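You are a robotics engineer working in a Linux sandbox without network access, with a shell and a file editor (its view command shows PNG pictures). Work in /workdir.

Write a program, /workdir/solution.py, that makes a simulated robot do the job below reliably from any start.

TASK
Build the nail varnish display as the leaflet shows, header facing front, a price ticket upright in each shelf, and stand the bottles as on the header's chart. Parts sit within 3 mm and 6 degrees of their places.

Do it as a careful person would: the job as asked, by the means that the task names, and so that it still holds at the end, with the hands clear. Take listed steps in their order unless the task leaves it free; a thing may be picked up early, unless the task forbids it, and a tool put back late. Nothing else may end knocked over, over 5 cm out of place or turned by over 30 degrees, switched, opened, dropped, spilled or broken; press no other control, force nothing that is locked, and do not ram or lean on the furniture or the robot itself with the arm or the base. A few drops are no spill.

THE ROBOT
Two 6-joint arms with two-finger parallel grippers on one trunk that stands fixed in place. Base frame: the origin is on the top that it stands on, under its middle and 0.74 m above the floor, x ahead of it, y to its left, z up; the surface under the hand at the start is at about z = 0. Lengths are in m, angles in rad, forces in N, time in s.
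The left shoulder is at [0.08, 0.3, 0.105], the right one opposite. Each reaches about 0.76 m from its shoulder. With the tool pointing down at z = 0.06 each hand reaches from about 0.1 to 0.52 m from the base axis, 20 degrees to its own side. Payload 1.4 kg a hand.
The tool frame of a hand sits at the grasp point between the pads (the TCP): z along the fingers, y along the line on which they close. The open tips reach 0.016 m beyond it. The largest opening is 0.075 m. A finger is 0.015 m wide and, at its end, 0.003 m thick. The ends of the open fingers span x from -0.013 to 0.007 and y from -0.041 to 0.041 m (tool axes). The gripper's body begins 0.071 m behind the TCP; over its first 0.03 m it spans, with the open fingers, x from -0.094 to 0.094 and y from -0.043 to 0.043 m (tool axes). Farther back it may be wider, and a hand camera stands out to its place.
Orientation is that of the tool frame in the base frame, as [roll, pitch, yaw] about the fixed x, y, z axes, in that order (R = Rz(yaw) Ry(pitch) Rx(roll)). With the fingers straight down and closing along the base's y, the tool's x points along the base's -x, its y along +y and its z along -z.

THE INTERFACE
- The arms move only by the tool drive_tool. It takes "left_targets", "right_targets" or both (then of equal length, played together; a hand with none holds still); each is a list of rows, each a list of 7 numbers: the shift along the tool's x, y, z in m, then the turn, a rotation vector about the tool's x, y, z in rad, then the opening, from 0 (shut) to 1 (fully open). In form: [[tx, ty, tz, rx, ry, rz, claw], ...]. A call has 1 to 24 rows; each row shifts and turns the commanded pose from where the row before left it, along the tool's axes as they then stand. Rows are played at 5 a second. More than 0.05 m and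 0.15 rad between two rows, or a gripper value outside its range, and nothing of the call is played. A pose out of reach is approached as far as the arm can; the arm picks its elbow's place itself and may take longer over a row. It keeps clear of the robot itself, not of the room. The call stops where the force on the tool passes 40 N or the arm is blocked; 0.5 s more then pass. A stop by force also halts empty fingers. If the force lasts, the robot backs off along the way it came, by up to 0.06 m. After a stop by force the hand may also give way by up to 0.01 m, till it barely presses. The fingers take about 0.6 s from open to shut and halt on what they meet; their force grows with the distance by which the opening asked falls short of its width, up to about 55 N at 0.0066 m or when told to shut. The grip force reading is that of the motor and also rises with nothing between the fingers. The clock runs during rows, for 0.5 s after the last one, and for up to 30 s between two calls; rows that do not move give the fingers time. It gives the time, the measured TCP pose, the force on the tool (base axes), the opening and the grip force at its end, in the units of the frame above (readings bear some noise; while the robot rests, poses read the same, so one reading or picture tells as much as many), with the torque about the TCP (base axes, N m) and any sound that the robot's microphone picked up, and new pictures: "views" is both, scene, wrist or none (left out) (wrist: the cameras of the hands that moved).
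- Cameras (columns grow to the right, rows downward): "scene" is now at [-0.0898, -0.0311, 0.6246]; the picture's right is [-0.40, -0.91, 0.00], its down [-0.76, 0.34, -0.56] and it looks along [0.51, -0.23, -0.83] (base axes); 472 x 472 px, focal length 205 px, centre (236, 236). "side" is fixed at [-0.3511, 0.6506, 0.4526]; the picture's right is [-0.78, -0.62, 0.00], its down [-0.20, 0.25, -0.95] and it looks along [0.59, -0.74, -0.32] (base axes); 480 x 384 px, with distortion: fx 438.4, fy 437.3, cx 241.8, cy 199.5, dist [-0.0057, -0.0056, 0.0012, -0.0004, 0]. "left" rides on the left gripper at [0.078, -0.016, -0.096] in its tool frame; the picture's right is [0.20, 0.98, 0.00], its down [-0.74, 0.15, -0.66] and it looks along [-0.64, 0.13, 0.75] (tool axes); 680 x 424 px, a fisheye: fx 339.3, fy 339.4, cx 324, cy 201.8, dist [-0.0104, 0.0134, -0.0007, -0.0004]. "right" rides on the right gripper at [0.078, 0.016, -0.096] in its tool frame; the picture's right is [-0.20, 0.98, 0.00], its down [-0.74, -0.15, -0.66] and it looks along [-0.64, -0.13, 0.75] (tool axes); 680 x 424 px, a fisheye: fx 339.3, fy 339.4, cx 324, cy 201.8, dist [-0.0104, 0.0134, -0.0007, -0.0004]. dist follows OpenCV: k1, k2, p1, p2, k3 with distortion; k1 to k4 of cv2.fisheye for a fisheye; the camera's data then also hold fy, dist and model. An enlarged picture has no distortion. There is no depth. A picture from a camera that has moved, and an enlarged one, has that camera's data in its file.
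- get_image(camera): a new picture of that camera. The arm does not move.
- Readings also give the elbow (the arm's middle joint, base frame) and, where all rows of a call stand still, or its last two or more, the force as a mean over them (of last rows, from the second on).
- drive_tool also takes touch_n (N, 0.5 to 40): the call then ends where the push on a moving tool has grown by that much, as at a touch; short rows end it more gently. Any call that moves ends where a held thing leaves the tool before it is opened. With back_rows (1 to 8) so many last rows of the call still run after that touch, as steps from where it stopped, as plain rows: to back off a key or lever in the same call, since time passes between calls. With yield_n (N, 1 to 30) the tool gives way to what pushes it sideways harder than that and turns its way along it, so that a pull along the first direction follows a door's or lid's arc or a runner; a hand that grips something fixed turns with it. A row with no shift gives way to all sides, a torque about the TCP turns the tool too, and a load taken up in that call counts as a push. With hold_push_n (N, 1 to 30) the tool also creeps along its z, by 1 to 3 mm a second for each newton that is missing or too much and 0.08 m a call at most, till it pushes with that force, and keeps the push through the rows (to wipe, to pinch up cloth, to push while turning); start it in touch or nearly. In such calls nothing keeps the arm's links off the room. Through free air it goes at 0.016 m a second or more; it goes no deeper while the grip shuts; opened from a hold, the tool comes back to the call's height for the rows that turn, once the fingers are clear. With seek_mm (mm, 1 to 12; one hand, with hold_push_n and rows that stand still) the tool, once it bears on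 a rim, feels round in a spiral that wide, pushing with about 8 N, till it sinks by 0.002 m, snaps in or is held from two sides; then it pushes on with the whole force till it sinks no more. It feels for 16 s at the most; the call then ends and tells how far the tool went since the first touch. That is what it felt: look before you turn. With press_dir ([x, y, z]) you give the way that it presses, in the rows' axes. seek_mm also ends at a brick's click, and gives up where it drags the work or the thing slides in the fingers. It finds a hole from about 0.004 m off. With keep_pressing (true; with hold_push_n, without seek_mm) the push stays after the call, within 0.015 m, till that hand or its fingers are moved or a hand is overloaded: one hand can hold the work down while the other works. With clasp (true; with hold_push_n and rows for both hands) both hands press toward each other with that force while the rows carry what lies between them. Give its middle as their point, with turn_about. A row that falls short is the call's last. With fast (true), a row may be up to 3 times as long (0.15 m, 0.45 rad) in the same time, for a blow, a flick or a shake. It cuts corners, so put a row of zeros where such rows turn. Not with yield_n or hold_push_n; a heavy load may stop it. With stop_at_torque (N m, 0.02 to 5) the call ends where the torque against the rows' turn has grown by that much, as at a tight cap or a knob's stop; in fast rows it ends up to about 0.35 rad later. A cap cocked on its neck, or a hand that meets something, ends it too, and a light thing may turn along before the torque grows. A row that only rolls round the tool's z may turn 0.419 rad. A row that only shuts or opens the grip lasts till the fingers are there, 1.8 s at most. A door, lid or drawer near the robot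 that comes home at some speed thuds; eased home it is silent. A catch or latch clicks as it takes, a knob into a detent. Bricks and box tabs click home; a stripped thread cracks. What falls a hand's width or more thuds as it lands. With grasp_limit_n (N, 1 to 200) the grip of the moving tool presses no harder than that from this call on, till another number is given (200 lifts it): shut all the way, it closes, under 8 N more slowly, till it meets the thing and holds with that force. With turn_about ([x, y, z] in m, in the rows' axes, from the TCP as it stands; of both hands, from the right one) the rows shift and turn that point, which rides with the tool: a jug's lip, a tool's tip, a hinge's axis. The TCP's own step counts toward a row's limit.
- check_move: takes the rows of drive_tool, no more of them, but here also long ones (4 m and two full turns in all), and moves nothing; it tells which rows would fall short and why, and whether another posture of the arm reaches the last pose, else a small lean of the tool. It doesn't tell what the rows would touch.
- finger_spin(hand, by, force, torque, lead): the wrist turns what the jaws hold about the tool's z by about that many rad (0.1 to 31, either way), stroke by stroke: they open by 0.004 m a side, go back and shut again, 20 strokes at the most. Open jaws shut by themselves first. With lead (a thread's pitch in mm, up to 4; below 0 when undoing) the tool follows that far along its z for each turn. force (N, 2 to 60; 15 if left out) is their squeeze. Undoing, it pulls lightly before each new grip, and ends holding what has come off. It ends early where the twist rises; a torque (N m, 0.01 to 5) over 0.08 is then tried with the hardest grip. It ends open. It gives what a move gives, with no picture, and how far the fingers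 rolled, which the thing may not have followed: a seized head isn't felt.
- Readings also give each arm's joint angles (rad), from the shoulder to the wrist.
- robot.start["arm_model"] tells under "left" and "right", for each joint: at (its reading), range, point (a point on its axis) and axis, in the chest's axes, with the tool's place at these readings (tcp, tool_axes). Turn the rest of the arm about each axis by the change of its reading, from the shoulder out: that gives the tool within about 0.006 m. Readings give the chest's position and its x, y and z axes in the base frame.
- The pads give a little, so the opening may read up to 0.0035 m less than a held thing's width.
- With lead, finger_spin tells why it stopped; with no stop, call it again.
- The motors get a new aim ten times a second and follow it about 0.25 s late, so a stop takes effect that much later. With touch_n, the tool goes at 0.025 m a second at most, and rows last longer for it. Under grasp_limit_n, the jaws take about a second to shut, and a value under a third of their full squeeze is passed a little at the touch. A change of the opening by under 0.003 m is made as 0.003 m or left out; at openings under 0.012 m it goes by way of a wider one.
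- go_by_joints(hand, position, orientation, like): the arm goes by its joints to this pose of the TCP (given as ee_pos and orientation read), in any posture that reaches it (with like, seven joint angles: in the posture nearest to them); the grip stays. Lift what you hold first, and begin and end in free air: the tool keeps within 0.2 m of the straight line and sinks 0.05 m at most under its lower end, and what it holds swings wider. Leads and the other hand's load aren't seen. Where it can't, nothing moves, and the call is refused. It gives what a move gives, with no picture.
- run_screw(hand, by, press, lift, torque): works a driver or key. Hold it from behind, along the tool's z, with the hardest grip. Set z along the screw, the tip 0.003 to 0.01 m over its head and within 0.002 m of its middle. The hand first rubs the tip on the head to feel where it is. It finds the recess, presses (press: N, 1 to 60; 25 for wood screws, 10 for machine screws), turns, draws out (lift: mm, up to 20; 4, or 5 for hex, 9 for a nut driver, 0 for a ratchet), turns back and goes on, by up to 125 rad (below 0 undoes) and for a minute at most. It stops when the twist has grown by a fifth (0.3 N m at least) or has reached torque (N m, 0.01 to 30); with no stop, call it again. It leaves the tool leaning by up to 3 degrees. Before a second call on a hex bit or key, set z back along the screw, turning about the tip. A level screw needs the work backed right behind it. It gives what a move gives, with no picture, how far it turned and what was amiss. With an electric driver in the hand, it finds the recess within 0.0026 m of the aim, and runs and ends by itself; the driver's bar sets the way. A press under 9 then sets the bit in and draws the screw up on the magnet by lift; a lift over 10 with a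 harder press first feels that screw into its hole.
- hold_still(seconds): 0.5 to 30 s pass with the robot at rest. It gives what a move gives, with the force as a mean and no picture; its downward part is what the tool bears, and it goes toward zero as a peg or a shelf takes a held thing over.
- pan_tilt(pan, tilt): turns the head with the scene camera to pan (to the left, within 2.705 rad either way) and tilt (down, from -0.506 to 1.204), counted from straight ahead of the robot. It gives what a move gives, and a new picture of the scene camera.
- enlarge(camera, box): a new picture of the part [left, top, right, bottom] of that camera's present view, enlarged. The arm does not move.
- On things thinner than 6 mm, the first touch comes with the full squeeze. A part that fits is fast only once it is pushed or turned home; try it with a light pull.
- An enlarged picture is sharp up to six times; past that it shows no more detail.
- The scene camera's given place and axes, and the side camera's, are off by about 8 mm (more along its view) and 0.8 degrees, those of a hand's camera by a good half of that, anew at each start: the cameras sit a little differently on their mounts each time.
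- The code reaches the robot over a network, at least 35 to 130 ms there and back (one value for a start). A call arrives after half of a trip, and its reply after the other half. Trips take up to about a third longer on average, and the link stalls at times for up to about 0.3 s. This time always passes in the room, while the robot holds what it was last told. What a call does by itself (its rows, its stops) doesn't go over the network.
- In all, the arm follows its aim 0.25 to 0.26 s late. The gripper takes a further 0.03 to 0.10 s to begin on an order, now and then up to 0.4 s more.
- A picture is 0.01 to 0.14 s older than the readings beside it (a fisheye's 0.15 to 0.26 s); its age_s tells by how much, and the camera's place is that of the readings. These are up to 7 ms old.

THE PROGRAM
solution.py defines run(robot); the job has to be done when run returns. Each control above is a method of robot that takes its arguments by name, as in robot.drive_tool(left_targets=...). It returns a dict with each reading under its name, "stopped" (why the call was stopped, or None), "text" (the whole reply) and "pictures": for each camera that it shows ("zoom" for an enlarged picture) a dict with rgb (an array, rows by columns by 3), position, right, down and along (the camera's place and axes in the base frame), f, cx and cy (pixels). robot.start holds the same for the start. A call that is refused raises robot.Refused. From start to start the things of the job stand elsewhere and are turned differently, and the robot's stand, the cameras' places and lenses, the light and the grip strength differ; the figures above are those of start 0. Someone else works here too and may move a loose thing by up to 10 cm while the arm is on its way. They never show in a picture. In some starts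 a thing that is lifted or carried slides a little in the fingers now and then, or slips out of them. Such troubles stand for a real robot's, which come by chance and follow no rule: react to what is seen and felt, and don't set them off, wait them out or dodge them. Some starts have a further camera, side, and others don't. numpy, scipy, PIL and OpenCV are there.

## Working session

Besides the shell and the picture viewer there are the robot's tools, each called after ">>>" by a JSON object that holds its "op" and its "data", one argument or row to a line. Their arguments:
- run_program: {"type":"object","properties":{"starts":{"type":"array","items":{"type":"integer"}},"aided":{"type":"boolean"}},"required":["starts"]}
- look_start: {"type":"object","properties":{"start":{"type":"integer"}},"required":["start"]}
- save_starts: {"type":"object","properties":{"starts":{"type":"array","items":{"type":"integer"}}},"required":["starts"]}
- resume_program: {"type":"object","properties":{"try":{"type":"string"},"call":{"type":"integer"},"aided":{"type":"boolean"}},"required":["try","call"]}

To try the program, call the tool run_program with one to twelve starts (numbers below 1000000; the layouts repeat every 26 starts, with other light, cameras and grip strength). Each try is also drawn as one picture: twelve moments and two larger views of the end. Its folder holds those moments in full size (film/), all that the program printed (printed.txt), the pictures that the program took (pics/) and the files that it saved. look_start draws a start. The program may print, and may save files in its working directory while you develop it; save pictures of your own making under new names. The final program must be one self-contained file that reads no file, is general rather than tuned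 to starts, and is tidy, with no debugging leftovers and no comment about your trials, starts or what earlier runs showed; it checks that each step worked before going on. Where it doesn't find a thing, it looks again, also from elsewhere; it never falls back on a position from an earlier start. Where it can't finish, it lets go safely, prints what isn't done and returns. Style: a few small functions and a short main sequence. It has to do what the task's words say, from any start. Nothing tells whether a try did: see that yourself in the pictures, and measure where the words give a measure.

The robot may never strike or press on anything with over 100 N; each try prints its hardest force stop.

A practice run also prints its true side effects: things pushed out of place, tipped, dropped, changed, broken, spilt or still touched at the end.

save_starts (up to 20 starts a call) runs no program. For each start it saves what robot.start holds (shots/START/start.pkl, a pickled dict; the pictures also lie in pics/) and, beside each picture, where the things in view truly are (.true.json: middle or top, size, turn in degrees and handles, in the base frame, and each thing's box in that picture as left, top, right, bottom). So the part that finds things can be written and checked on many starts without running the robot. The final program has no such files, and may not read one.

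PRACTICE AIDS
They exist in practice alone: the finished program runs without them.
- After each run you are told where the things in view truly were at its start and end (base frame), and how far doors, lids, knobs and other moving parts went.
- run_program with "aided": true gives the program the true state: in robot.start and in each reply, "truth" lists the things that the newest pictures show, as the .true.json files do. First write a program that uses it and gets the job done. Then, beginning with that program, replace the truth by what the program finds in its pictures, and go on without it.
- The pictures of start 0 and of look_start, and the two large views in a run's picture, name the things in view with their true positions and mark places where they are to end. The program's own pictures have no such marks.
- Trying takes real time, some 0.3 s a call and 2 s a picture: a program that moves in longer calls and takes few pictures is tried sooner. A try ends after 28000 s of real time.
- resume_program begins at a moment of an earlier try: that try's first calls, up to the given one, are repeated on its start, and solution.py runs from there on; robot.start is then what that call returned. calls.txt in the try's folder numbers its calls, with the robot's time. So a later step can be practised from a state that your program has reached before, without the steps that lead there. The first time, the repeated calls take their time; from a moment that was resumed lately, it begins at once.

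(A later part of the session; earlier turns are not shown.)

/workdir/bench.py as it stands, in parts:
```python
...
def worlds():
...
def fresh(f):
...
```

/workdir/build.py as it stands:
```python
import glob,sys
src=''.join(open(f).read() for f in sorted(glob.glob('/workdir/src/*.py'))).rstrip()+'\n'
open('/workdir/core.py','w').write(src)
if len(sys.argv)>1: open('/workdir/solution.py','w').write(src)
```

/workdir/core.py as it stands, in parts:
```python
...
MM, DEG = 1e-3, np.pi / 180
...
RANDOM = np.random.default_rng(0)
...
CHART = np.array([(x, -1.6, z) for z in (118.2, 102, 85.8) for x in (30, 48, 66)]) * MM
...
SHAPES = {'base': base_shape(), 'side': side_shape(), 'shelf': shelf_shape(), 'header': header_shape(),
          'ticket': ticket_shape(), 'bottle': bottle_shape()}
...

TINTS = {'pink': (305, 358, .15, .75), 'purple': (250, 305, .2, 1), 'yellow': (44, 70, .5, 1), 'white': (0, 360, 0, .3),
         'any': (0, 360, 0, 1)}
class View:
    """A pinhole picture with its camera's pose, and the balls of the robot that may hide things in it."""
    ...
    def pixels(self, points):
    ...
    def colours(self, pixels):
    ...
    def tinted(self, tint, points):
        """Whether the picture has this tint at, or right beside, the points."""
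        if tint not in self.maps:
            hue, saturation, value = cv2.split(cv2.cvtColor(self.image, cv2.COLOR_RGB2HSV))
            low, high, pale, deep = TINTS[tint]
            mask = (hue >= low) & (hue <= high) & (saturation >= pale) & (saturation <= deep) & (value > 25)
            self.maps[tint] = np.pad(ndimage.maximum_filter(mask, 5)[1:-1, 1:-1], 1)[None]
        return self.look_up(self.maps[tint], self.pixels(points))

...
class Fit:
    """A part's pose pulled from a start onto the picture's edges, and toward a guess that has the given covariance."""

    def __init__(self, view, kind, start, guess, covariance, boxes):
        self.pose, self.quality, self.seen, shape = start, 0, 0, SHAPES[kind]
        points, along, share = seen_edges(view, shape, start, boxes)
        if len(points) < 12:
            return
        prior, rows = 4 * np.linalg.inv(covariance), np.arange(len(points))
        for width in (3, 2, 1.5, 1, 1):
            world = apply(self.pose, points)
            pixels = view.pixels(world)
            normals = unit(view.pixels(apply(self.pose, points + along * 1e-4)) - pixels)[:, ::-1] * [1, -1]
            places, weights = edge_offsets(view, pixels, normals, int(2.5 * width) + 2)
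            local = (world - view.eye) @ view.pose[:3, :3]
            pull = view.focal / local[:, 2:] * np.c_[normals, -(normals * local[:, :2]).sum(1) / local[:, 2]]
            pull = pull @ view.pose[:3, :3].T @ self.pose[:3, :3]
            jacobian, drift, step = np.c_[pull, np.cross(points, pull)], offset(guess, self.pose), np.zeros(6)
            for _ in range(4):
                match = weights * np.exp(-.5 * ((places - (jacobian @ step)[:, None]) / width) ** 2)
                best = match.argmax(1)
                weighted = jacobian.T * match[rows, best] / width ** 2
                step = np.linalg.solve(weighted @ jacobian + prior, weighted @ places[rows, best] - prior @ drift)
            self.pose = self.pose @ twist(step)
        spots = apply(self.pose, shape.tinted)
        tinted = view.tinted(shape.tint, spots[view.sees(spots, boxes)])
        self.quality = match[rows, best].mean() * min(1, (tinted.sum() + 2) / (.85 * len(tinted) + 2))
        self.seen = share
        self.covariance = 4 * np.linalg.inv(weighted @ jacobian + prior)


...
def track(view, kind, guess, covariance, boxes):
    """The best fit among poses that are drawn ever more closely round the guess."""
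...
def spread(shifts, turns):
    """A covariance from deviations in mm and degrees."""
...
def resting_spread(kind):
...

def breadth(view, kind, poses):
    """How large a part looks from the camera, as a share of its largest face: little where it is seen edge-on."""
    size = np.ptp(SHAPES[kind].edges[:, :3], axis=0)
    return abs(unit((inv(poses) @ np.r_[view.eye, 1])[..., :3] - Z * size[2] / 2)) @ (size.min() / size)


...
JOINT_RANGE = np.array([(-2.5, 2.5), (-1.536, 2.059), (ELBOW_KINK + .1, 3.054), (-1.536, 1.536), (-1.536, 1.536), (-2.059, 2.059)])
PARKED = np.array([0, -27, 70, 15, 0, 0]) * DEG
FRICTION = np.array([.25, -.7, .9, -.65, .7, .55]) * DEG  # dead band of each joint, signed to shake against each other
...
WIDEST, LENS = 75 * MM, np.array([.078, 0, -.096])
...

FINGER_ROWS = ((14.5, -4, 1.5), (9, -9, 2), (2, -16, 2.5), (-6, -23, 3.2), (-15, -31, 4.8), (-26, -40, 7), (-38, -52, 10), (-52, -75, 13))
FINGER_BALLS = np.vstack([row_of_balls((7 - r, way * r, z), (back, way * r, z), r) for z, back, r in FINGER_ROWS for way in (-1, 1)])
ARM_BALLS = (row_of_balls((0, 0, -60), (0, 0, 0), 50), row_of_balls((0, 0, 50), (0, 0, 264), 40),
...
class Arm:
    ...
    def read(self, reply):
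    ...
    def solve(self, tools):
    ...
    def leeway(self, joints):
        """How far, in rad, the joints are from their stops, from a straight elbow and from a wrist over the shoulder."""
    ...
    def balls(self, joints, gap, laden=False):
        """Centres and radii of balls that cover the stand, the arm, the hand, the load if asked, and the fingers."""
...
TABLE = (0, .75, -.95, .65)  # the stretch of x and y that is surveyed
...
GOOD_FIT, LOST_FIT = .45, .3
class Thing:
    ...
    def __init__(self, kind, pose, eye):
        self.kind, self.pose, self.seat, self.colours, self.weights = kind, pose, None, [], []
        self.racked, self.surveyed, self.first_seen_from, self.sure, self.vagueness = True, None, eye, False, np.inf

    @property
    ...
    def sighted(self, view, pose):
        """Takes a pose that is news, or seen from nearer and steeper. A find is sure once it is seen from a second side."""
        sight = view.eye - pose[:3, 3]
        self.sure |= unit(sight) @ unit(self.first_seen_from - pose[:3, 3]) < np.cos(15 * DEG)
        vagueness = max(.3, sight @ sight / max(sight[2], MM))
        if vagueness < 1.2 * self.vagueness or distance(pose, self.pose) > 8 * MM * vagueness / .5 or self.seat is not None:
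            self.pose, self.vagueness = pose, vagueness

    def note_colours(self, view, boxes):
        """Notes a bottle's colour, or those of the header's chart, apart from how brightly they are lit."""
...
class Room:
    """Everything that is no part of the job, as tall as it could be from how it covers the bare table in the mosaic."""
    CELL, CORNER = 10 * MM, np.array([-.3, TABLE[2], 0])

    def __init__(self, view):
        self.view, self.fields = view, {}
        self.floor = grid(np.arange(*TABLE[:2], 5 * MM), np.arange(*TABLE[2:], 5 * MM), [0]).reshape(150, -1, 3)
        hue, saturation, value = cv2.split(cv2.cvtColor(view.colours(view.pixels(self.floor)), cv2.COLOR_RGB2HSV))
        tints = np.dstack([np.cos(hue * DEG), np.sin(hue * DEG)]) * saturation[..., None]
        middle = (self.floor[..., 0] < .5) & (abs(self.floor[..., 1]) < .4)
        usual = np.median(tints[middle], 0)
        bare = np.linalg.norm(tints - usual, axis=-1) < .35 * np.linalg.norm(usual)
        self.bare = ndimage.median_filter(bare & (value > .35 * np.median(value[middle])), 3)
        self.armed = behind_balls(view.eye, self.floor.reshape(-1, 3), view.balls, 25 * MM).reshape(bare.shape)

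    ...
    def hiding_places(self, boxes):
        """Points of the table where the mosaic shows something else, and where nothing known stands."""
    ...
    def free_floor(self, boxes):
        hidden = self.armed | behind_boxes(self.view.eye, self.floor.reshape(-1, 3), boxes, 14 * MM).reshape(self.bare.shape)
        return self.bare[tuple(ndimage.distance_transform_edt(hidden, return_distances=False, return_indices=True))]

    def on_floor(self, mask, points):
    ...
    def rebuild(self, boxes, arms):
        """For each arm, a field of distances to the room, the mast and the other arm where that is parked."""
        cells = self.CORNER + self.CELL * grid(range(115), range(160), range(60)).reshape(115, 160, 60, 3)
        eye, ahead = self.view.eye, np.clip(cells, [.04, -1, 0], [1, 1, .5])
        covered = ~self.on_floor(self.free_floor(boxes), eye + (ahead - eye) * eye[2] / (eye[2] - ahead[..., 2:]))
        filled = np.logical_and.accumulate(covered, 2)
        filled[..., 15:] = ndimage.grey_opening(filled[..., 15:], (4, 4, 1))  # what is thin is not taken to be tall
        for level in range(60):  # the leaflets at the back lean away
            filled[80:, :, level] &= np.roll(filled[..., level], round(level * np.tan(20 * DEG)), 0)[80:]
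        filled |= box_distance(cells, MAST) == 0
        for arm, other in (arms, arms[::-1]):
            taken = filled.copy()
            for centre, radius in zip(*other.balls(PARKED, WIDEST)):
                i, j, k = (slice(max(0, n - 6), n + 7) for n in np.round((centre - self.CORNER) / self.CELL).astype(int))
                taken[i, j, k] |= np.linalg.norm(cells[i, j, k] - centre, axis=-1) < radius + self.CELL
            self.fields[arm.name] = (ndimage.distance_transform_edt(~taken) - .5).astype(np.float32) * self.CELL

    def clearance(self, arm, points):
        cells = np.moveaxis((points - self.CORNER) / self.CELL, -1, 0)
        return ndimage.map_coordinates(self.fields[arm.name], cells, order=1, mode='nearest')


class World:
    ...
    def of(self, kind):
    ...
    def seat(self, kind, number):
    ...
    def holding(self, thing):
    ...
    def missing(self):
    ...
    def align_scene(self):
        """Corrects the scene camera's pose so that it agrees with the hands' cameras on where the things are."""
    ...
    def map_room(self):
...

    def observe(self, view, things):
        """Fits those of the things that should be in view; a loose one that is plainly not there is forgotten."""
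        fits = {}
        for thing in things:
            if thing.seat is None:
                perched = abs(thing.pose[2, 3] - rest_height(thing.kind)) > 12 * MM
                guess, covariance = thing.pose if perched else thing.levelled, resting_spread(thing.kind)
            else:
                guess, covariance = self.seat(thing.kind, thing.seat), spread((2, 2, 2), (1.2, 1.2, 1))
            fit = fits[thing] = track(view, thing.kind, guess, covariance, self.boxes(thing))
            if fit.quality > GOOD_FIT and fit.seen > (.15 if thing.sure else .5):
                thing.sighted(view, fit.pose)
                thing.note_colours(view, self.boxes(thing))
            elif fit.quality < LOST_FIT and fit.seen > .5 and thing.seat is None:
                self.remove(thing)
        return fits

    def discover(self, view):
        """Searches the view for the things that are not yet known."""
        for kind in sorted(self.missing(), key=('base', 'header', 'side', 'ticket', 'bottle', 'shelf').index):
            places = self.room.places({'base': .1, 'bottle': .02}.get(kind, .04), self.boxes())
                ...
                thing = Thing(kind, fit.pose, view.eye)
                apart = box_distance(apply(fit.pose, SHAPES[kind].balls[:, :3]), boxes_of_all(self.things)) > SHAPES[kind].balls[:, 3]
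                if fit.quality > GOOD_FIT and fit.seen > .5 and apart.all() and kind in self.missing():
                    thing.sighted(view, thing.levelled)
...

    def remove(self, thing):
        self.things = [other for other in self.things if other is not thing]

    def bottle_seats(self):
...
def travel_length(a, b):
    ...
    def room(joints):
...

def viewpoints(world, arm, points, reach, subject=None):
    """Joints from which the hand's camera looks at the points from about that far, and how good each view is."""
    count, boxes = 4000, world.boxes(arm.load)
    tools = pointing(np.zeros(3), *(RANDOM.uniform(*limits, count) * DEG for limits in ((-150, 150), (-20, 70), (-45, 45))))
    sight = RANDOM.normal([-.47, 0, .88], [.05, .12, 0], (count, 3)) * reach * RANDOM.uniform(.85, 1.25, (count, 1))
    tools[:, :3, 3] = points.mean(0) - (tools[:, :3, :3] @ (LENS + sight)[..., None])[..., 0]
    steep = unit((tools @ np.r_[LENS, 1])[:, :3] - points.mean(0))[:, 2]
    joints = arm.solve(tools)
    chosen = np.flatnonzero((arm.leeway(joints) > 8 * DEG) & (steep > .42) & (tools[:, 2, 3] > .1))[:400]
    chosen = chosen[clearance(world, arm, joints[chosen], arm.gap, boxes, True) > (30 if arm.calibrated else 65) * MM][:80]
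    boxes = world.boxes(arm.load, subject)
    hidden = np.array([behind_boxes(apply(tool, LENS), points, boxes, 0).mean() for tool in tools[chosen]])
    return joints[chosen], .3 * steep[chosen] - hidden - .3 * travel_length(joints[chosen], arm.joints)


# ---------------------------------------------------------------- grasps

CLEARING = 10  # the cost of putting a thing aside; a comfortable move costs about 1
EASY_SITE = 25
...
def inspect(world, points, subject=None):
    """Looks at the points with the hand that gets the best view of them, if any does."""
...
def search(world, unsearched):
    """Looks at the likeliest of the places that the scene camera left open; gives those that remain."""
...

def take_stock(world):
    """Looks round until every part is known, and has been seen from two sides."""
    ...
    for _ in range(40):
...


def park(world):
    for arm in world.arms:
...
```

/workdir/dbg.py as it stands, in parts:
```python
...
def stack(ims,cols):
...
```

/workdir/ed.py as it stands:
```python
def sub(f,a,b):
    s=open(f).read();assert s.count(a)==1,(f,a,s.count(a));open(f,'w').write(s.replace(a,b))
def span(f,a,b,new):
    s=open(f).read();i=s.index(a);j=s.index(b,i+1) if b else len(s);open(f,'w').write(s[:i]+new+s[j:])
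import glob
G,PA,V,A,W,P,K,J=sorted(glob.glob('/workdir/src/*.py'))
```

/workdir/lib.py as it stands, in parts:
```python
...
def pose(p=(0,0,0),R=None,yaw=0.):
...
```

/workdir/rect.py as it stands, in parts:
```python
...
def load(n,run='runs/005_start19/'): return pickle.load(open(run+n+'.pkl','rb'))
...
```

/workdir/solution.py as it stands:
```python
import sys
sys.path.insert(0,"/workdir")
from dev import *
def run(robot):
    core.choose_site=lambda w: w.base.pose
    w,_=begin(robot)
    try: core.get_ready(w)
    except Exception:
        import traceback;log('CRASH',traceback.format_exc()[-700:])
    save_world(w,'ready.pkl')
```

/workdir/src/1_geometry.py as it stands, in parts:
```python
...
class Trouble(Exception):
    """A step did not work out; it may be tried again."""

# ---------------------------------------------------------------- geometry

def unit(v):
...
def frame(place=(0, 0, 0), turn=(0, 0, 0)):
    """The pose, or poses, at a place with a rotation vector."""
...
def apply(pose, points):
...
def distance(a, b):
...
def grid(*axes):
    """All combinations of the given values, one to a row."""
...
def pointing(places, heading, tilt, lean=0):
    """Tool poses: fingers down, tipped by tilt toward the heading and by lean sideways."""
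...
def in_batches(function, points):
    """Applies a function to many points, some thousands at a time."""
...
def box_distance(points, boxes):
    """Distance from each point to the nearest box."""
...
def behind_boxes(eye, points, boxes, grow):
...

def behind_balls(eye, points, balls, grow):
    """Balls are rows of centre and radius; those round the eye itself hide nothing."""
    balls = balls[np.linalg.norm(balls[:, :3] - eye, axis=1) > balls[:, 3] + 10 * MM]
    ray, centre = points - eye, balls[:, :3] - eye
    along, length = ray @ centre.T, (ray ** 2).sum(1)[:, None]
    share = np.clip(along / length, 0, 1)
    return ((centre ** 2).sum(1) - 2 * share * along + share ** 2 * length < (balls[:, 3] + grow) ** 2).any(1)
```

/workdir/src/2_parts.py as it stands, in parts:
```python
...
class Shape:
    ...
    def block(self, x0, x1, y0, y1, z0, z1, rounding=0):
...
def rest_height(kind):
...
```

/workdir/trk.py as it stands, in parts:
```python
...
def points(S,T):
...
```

View /workdir/pics/a.png

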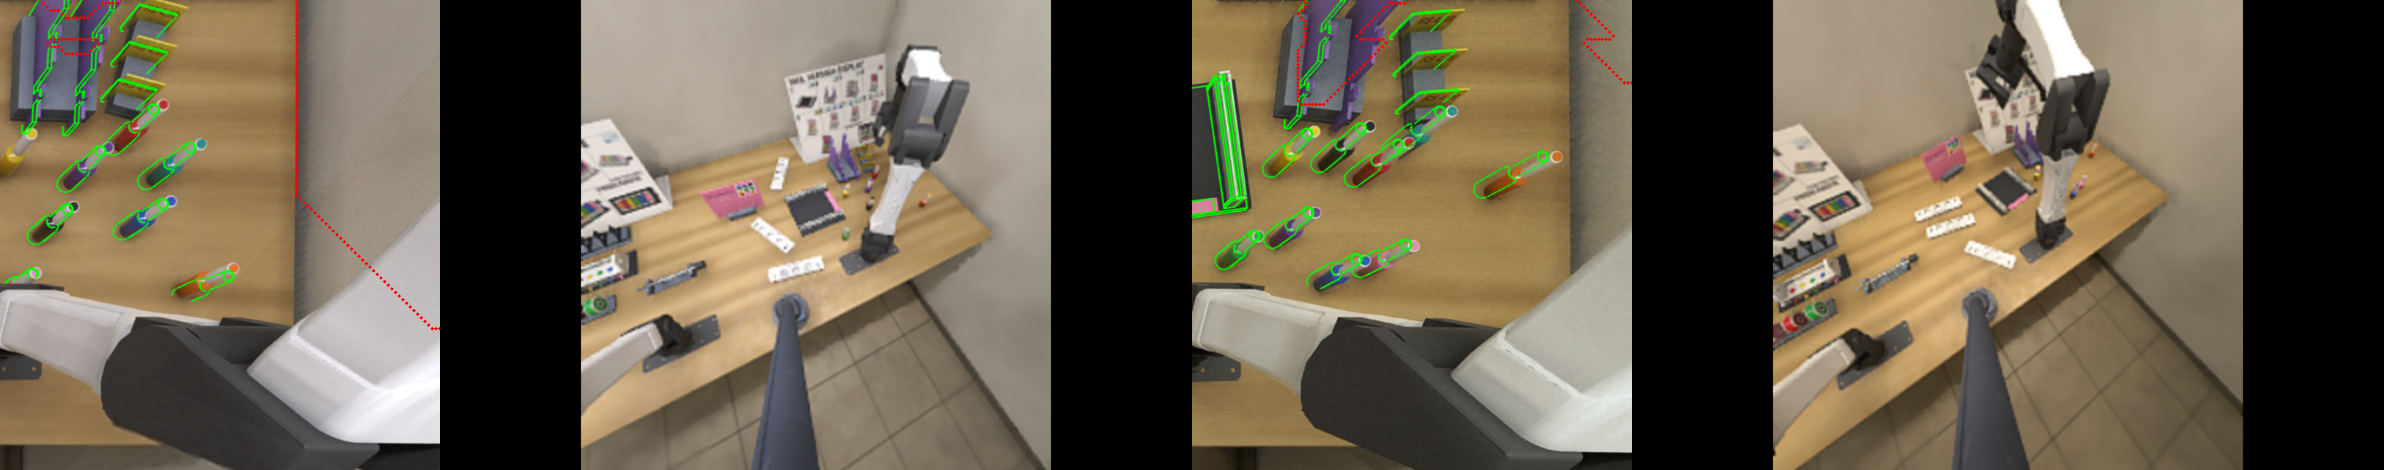

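```bash
cd /workdir && cat > /tmp/e.py <<'E'
import sys;sys.path.insert(0,'/workdir')
from ed import *
sub(V,"'pink': (305, 358, .15, .75)","'pink': (305, 368, .12, .75)")
sub(V,"mask = (hue >= low) & (hue <= high) &","mask = ((hue - low) % 360 <= high - low) &")
sub(V,"self.pose, self.quality, self.seen, shape = start, 0, 0, SHAPES[kind]","self.pose, self.quality, self.seen, self.plain, shape = start, 0, 0, False, SHAPES[kind]")
sub(V,"""        self.seen = share
""","""        self.seen = share
        self.plain = share > .5 and breadth(view, kind, start) > .3 and local[:, 2].mean() / view.focal < 1.15 * MM
""")
sub(V,'''    """A part's pose pulled from a start onto the picture's edges, and toward a guess that has the given covariance."""
''','''    """A part's pose pulled from a start onto the picture's edges, and toward a guess that has the given covariance.

    It tells how well the edges match, what share of them is seen, and whether the part would be in plain view.
    """
''')
sub(A,"(-38, -52, 10), (-52, -75, 13))","(-38, -52, 10),\n               (-52, -75, 13), (-61, -9, 17))")
sub(A,"PARKED = np.array([0, -27, 70, 15, 0, 0])","PARKED = np.array([0, -40, 72, 20, 0, 0])")
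sub(W,"""        self.racked, self.surveyed, self.first_seen_from, self.sure, self.vagueness = True, None, eye, False, np.inf
""","""        self.racked, self.surveyed, self.first_seen_from, self.vagueness = True, None, eye, np.inf
        self.sure, self.inspections = False, 0
""")
sub(W,"""        if vagueness < 1.2 * self.vagueness or distance(pose, self.pose) > 8 * MM * vagueness / .5 or self.seat is not None:
""","""        news = distance(pose, self.pose) > 16 * MM * vagueness or pose[:3, 0] @ self.pose[:3, 0] < 0
        if vagueness < 1.2 * self.vagueness or news or self.seat is not None:
""")
sub(W,"""        return self.bare[tuple(ndimage.distance_transform_edt(hidden, return_distances=False, return_indices=True))]
""","""        nearest = ndimage.distance_transform_edt(hidden, return_distances=False, return_indices=True)
        on_table = np.maximum.accumulate((self.bare & ~self.armed).sum(0) > 10)
        return self.bare[tuple(nearest)] & on_table
""")
sub(W,"""        self.view, self.fields = view, {}
""","""        self.view, self.fields = view, {}
""")
sub(W,"""        cells = self.CORNER + self.CELL * grid(range(115), range(160), range(60)).reshape(115, 160, 60, 3)
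        eye, ahead = self.view.eye, np.clip(cells, [.04, -1, 0], [1, 1, .5])
""","""        cells, eye, ahead = self.CELLS, self.view.eye, np.clip(self.CELLS, [.04, -1, 0], [1, 1, .5])
""")
sub(W,"""    CELL, CORNER = 10 * MM, np.array([-.3, TABLE[2], 0])
""","""    CELL, CORNER = 10 * MM, np.array([-.3, TABLE[2], 0])
    CELLS = CORNER + CELL * grid(range(115), range(160), range(60)).reshape(115, 160, 60, 3)
""")
sub(W,"""    def clearance(self, arm, points):
""","""    def block(self, boxes):
        for field in self.fields.values():
            field[..., :20] = np.minimum(field[..., :20], box_distance(self.CELLS[:, :, :20], boxes))

    def clearance(self, arm, points):
""")
span(W,"    def observe(self, view, things):","    def discover(",'''    def locate(self, view, thing):
        """Fits a thing near where it should be; one that is still doubtful may also stand the other way round."""
        boxes, covariance = self.boxes(thing), resting_spread(thing.kind) * (1 if thing.sure else 4)
        if thing.seat is not None:
            return track(view, thing.kind, self.seat(thing.kind, thing.seat), spread((2, 2, 2), (1.2, 1.2, 1)), boxes)
        guess = thing.pose if abs(thing.pose[2, 3] - rest_height(thing.kind)) > 12 * MM else thing.levelled
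        fit = track(view, thing.kind, guess, covariance, boxes)
        if thing.racked and fit.plain and thing.kind in ('side', 'shelf', 'header'):
            turned = track(view, thing.kind, guess @ frame(turn=Z * np.pi), 4 * resting_spread(thing.kind), boxes)
            return turned if turned.plain and turned.quality > fit.quality + .1 else fit
        return fit

    def observe(self, view, things):
        """Fits those of the things that should be in view; a loose one that is plainly not there is forgotten."""
        fits = {}
        for thing in things:
            fit = fits[thing] = self.locate(view, thing)
            if fit.quality > GOOD_FIT and (fit.seen > .15 if thing.sure else fit.plain):
                thing.sighted(view, fit.pose)
                thing.note_colours(view, self.boxes(thing))
            elif fit.quality < LOST_FIT and fit.plain and thing.seat is None and not self.holding(thing):
                self.remove(thing)
        return fits

''')
sub(W,"one that is still doubtful may also stand","one that has not been handled yet may also stand")
sub(W,"if fit.quality > GOOD_FIT and fit.seen > .5 and apart.all() and kind in self.missing():","if fit.quality > GOOD_FIT and fit.plain and apart.all() and kind in self.missing():")
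sub(W,"""        self.things = [other for other in self.things if other is not thing]
""","""        \"\"\"Forgets a thing; the arms keep off its place until the room is mapped anew.\"\"\"
        self.things = [other for other in self.things if other is not thing]
        self.room.block(np.vstack([thing.boxes, thing.holder]))
""")
span(P,"def viewpoints(","# ------",'''def viewpoints(world, arm, points, reach, subject=None):
    """Joints from which the hand's camera looks at the points from about that far, and how good each view is."""
    count, boxes = 4000, world.boxes(arm.load)
    tools = pointing(np.zeros(3), *(RANDOM.uniform(*limits, count) * DEG for limits in ((-180, 180), (-20, 70), (-45, 45))))
    sight = RANDOM.normal([-.42, 0, .9], [.06, .12, 0], (count, 3)) * reach * RANDOM.uniform(.85, 1.25, (count, 1))
    tools[:, :3, 3] = points.mean(0) - (tools[:, :3, :3] @ (LENS + sight)[..., None])[..., 0]
    joints, eyes = arm.solve(tools), (tools @ np.r_[LENS, 1])[:, :3]
    steep = unit(eyes - points.mean(0))[:, 2]
    chosen = np.flatnonzero((arm.leeway(joints) > 8 * DEG) & (steep > .42) & (tools[:, 2, 3] > .1))[:400]
    chosen = chosen[clearance(world, arm, joints[chosen], arm.gap, boxes, True) > (30 if arm.calibrated else 65) * MM][:80]
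    boxes, (centres, radii), scores = world.boxes(arm.load, subject), arm.balls(joints[chosen], arm.gap), .3 * steep[chosen]
    for k, eye in enumerate(eyes[chosen]):
        scores[k] -= (behind_boxes(eye, points, boxes, 0) | behind_balls(eye, points, np.c_[centres[k], radii], 5 * MM)).mean()
        scores[k] += min(.5, breadth(eye, subject.kind, subject.pose)) if subject else 0
    return joints[chosen], scores - .3 * abs(travel_length(joints[chosen], arm.joints) - .15)


''')
s=open(V).read().replace("def breadth(view, kind, poses)","def breadth(eye, kind, poses)").replace("np.r_[view.eye, 1])[..., :3] - Z * size","np.r_[eye, 1])[..., :3] - Z * size").replace("breadth(view, ","breadth(view.eye, ").replace("looks from the camera, as","looks from the eye, as");open(V,'w').write(s)
span(J,"def take_stock(","def park(",'''def confirm(world, thing):
    """Looks at a doubtful find, or at the header's chart. What three looks do not confirm is forgotten."""
    if thing.sure and thing.kind == 'header':
        inspect(world, apply(thing.pose, CHART - Y * 2 * MM))
    else:
        inspect(world, apply(thing.pose, SHAPES[thing.kind].balls[:, :3]), thing)
    thing.inspections = 0 if thing.sure else thing.inspections + 1
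    if thing.inspections > 2:
        world.remove(thing)


def take_stock(world):
    """Looks round until every part is known, and has been seen from two sides."""
    unsearched = []
    for _ in range(40):
        doubtful = [thing for thing in world.things if not thing.sure and thing is not world.base
                    or thing.kind in ('bottle', 'header') and not thing.colours]
        if doubtful:
            confirm(world, doubtful[0])
        elif world.missing():
            unsearched = search(world, unsearched if len(unsearched) else world.room.hiding_places(world.boxes()))
        else:
            world.align_scene()
            return world.map_room()
    raise Trouble('not found: ' + ', '.join(world.missing()))


''')
E
python3 /tmp/e.py; python3 build.py; cat > t27.py <<'E'
from bench import *
import resource
L=pickle.load(open('runs/024_start123/looks/048.pkl','rb'));lens=np.diag([L['focal']]*2+[1.]);lens[:2,2]=L['centre'];v=View(cv2.imdecode(L['rgb'],1),L['pose'],lens,L['balls'])
for (k,p,q,*_),b in zip(L['fits'],L['boxes']):
    if k=='header':
        f=track(v,k,p,resting_spread(k),b);print(q,f.quality,f.plain);SHAPES[k].tint='any';print(track(v,k,p,resting_spread(k),b).quality);SHAPES[k].tint='pink'
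w,v=fresh('runs/026_start138/ready.pkl');w.discover(v);t=time.time();w.map_room();print(time.time()-t,w.missing());t=time.time();w.remove(w.of('side')[0]);print(time.time()-t)
print(w.room.clearance(w.arms[1],np.array([[.1,y,.3] for y in (-.7,-.75,-.8,-.85)])),resource.getrusage(0).ru_maxrss/1e3,'MB')
E
OMP_NUM_THREADS=1 python3 t27.py
```

```text
0.3217967357615542 0.6980716938673349 False
0.768215876613168
0.6405584812164307 []
0.16080093383789062
[0.165 0.115 0.065 0.015] 748.204 MB
```

```bash
cd /workdir && cat > t28.py <<'E'
from bench import *
import resource
ims=[]
for s,f in worlds().items():
    w=pickle.load(open(f,'rb'));v=w.room.view;v.image=v.image.astype(np.float32);R=Room(v);fr=R.free_floor(np.vstack([w.boxes(),ROBOT_FOOT[:1]]))
    im=np.clip(v.colours(v.pixels(R.floor)),0,255).astype(np.uint8)[...,::-1].copy();im[~fr]=im[~fr]//2+np.array([100,0,0],np.uint8);im=im[::-1,::-1].copy()
    ys=R.floor[0,fr.any(0),1].min();cv2.putText(im,'%d %.3f'%(s,ys),(2,145),0,.5,(0,255,255),1);ims.append(im)
cv2.imwrite('pics/a.png',stack(ims,5));print(resource.getrusage(0).ru_maxrss/1e3)
E
OMP_NUM_THREADS=1 python3 t28.py
```

```text
725.496
```

View /workdir/pics/a.png

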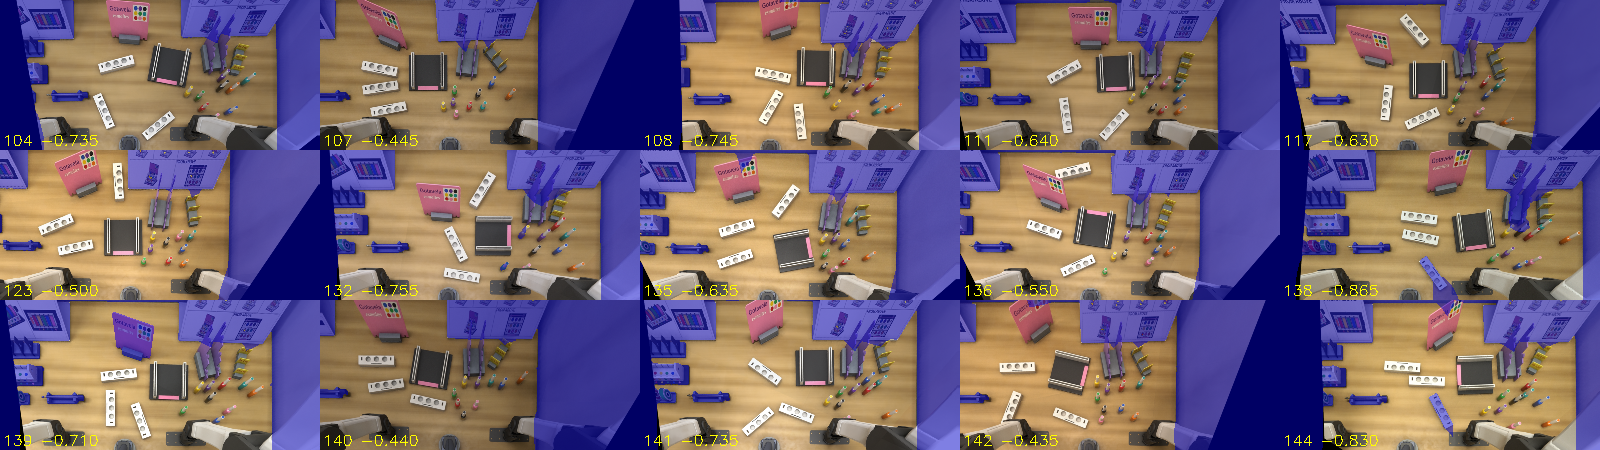

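```bash
cd /workdir && cat > /tmp/e.py <<'E'
import sys;sys.path.insert(0,'/workdir')
from ed import *
span(G,"def behind_balls(",None,'''def behind_balls(eye, points, balls, grow):
    """Balls are rows of centre and radius; those round the eye itself hide nothing."""
    def hidden(some):
        ray, centre = some - eye, balls[:, :3] - eye
        along, length = ray @ centre.T, (ray ** 2).sum(1)[:, None]
        share = np.clip(along / length, 0, 1)
        return ((centre ** 2).sum(1) - 2 * share * along + share ** 2 * length < (balls[:, 3] + grow) ** 2).any(1)

    balls = balls[np.linalg.norm(balls[:, :3] - eye, axis=1) > balls[:, 3] + 10 * MM]
    return in_batches(hidden, points)


''')
sub(W,"self.armed = behind_balls(view.eye, self.floor.reshape(-1, 3), view.balls, 25 * MM).reshape(bare.shape)","self.armed = behind_balls(view.eye, self.floor, view.balls, 25 * MM)")
sub(W,"behind_boxes(self.view.eye, self.floor.reshape(-1, 3), boxes, 14 * MM).reshape(self.bare.shape)","behind_boxes(self.view.eye, self.floor, boxes, 14 * MM)")
E
python3 /tmp/e.py; python3 build.py; OMP_NUM_THREADS=1 python3 t27.py | tail -1; rm -rf runs/00* runs/01*
```

```text
[0.165 0.115 0.065 0.015] 458.9 MB
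```

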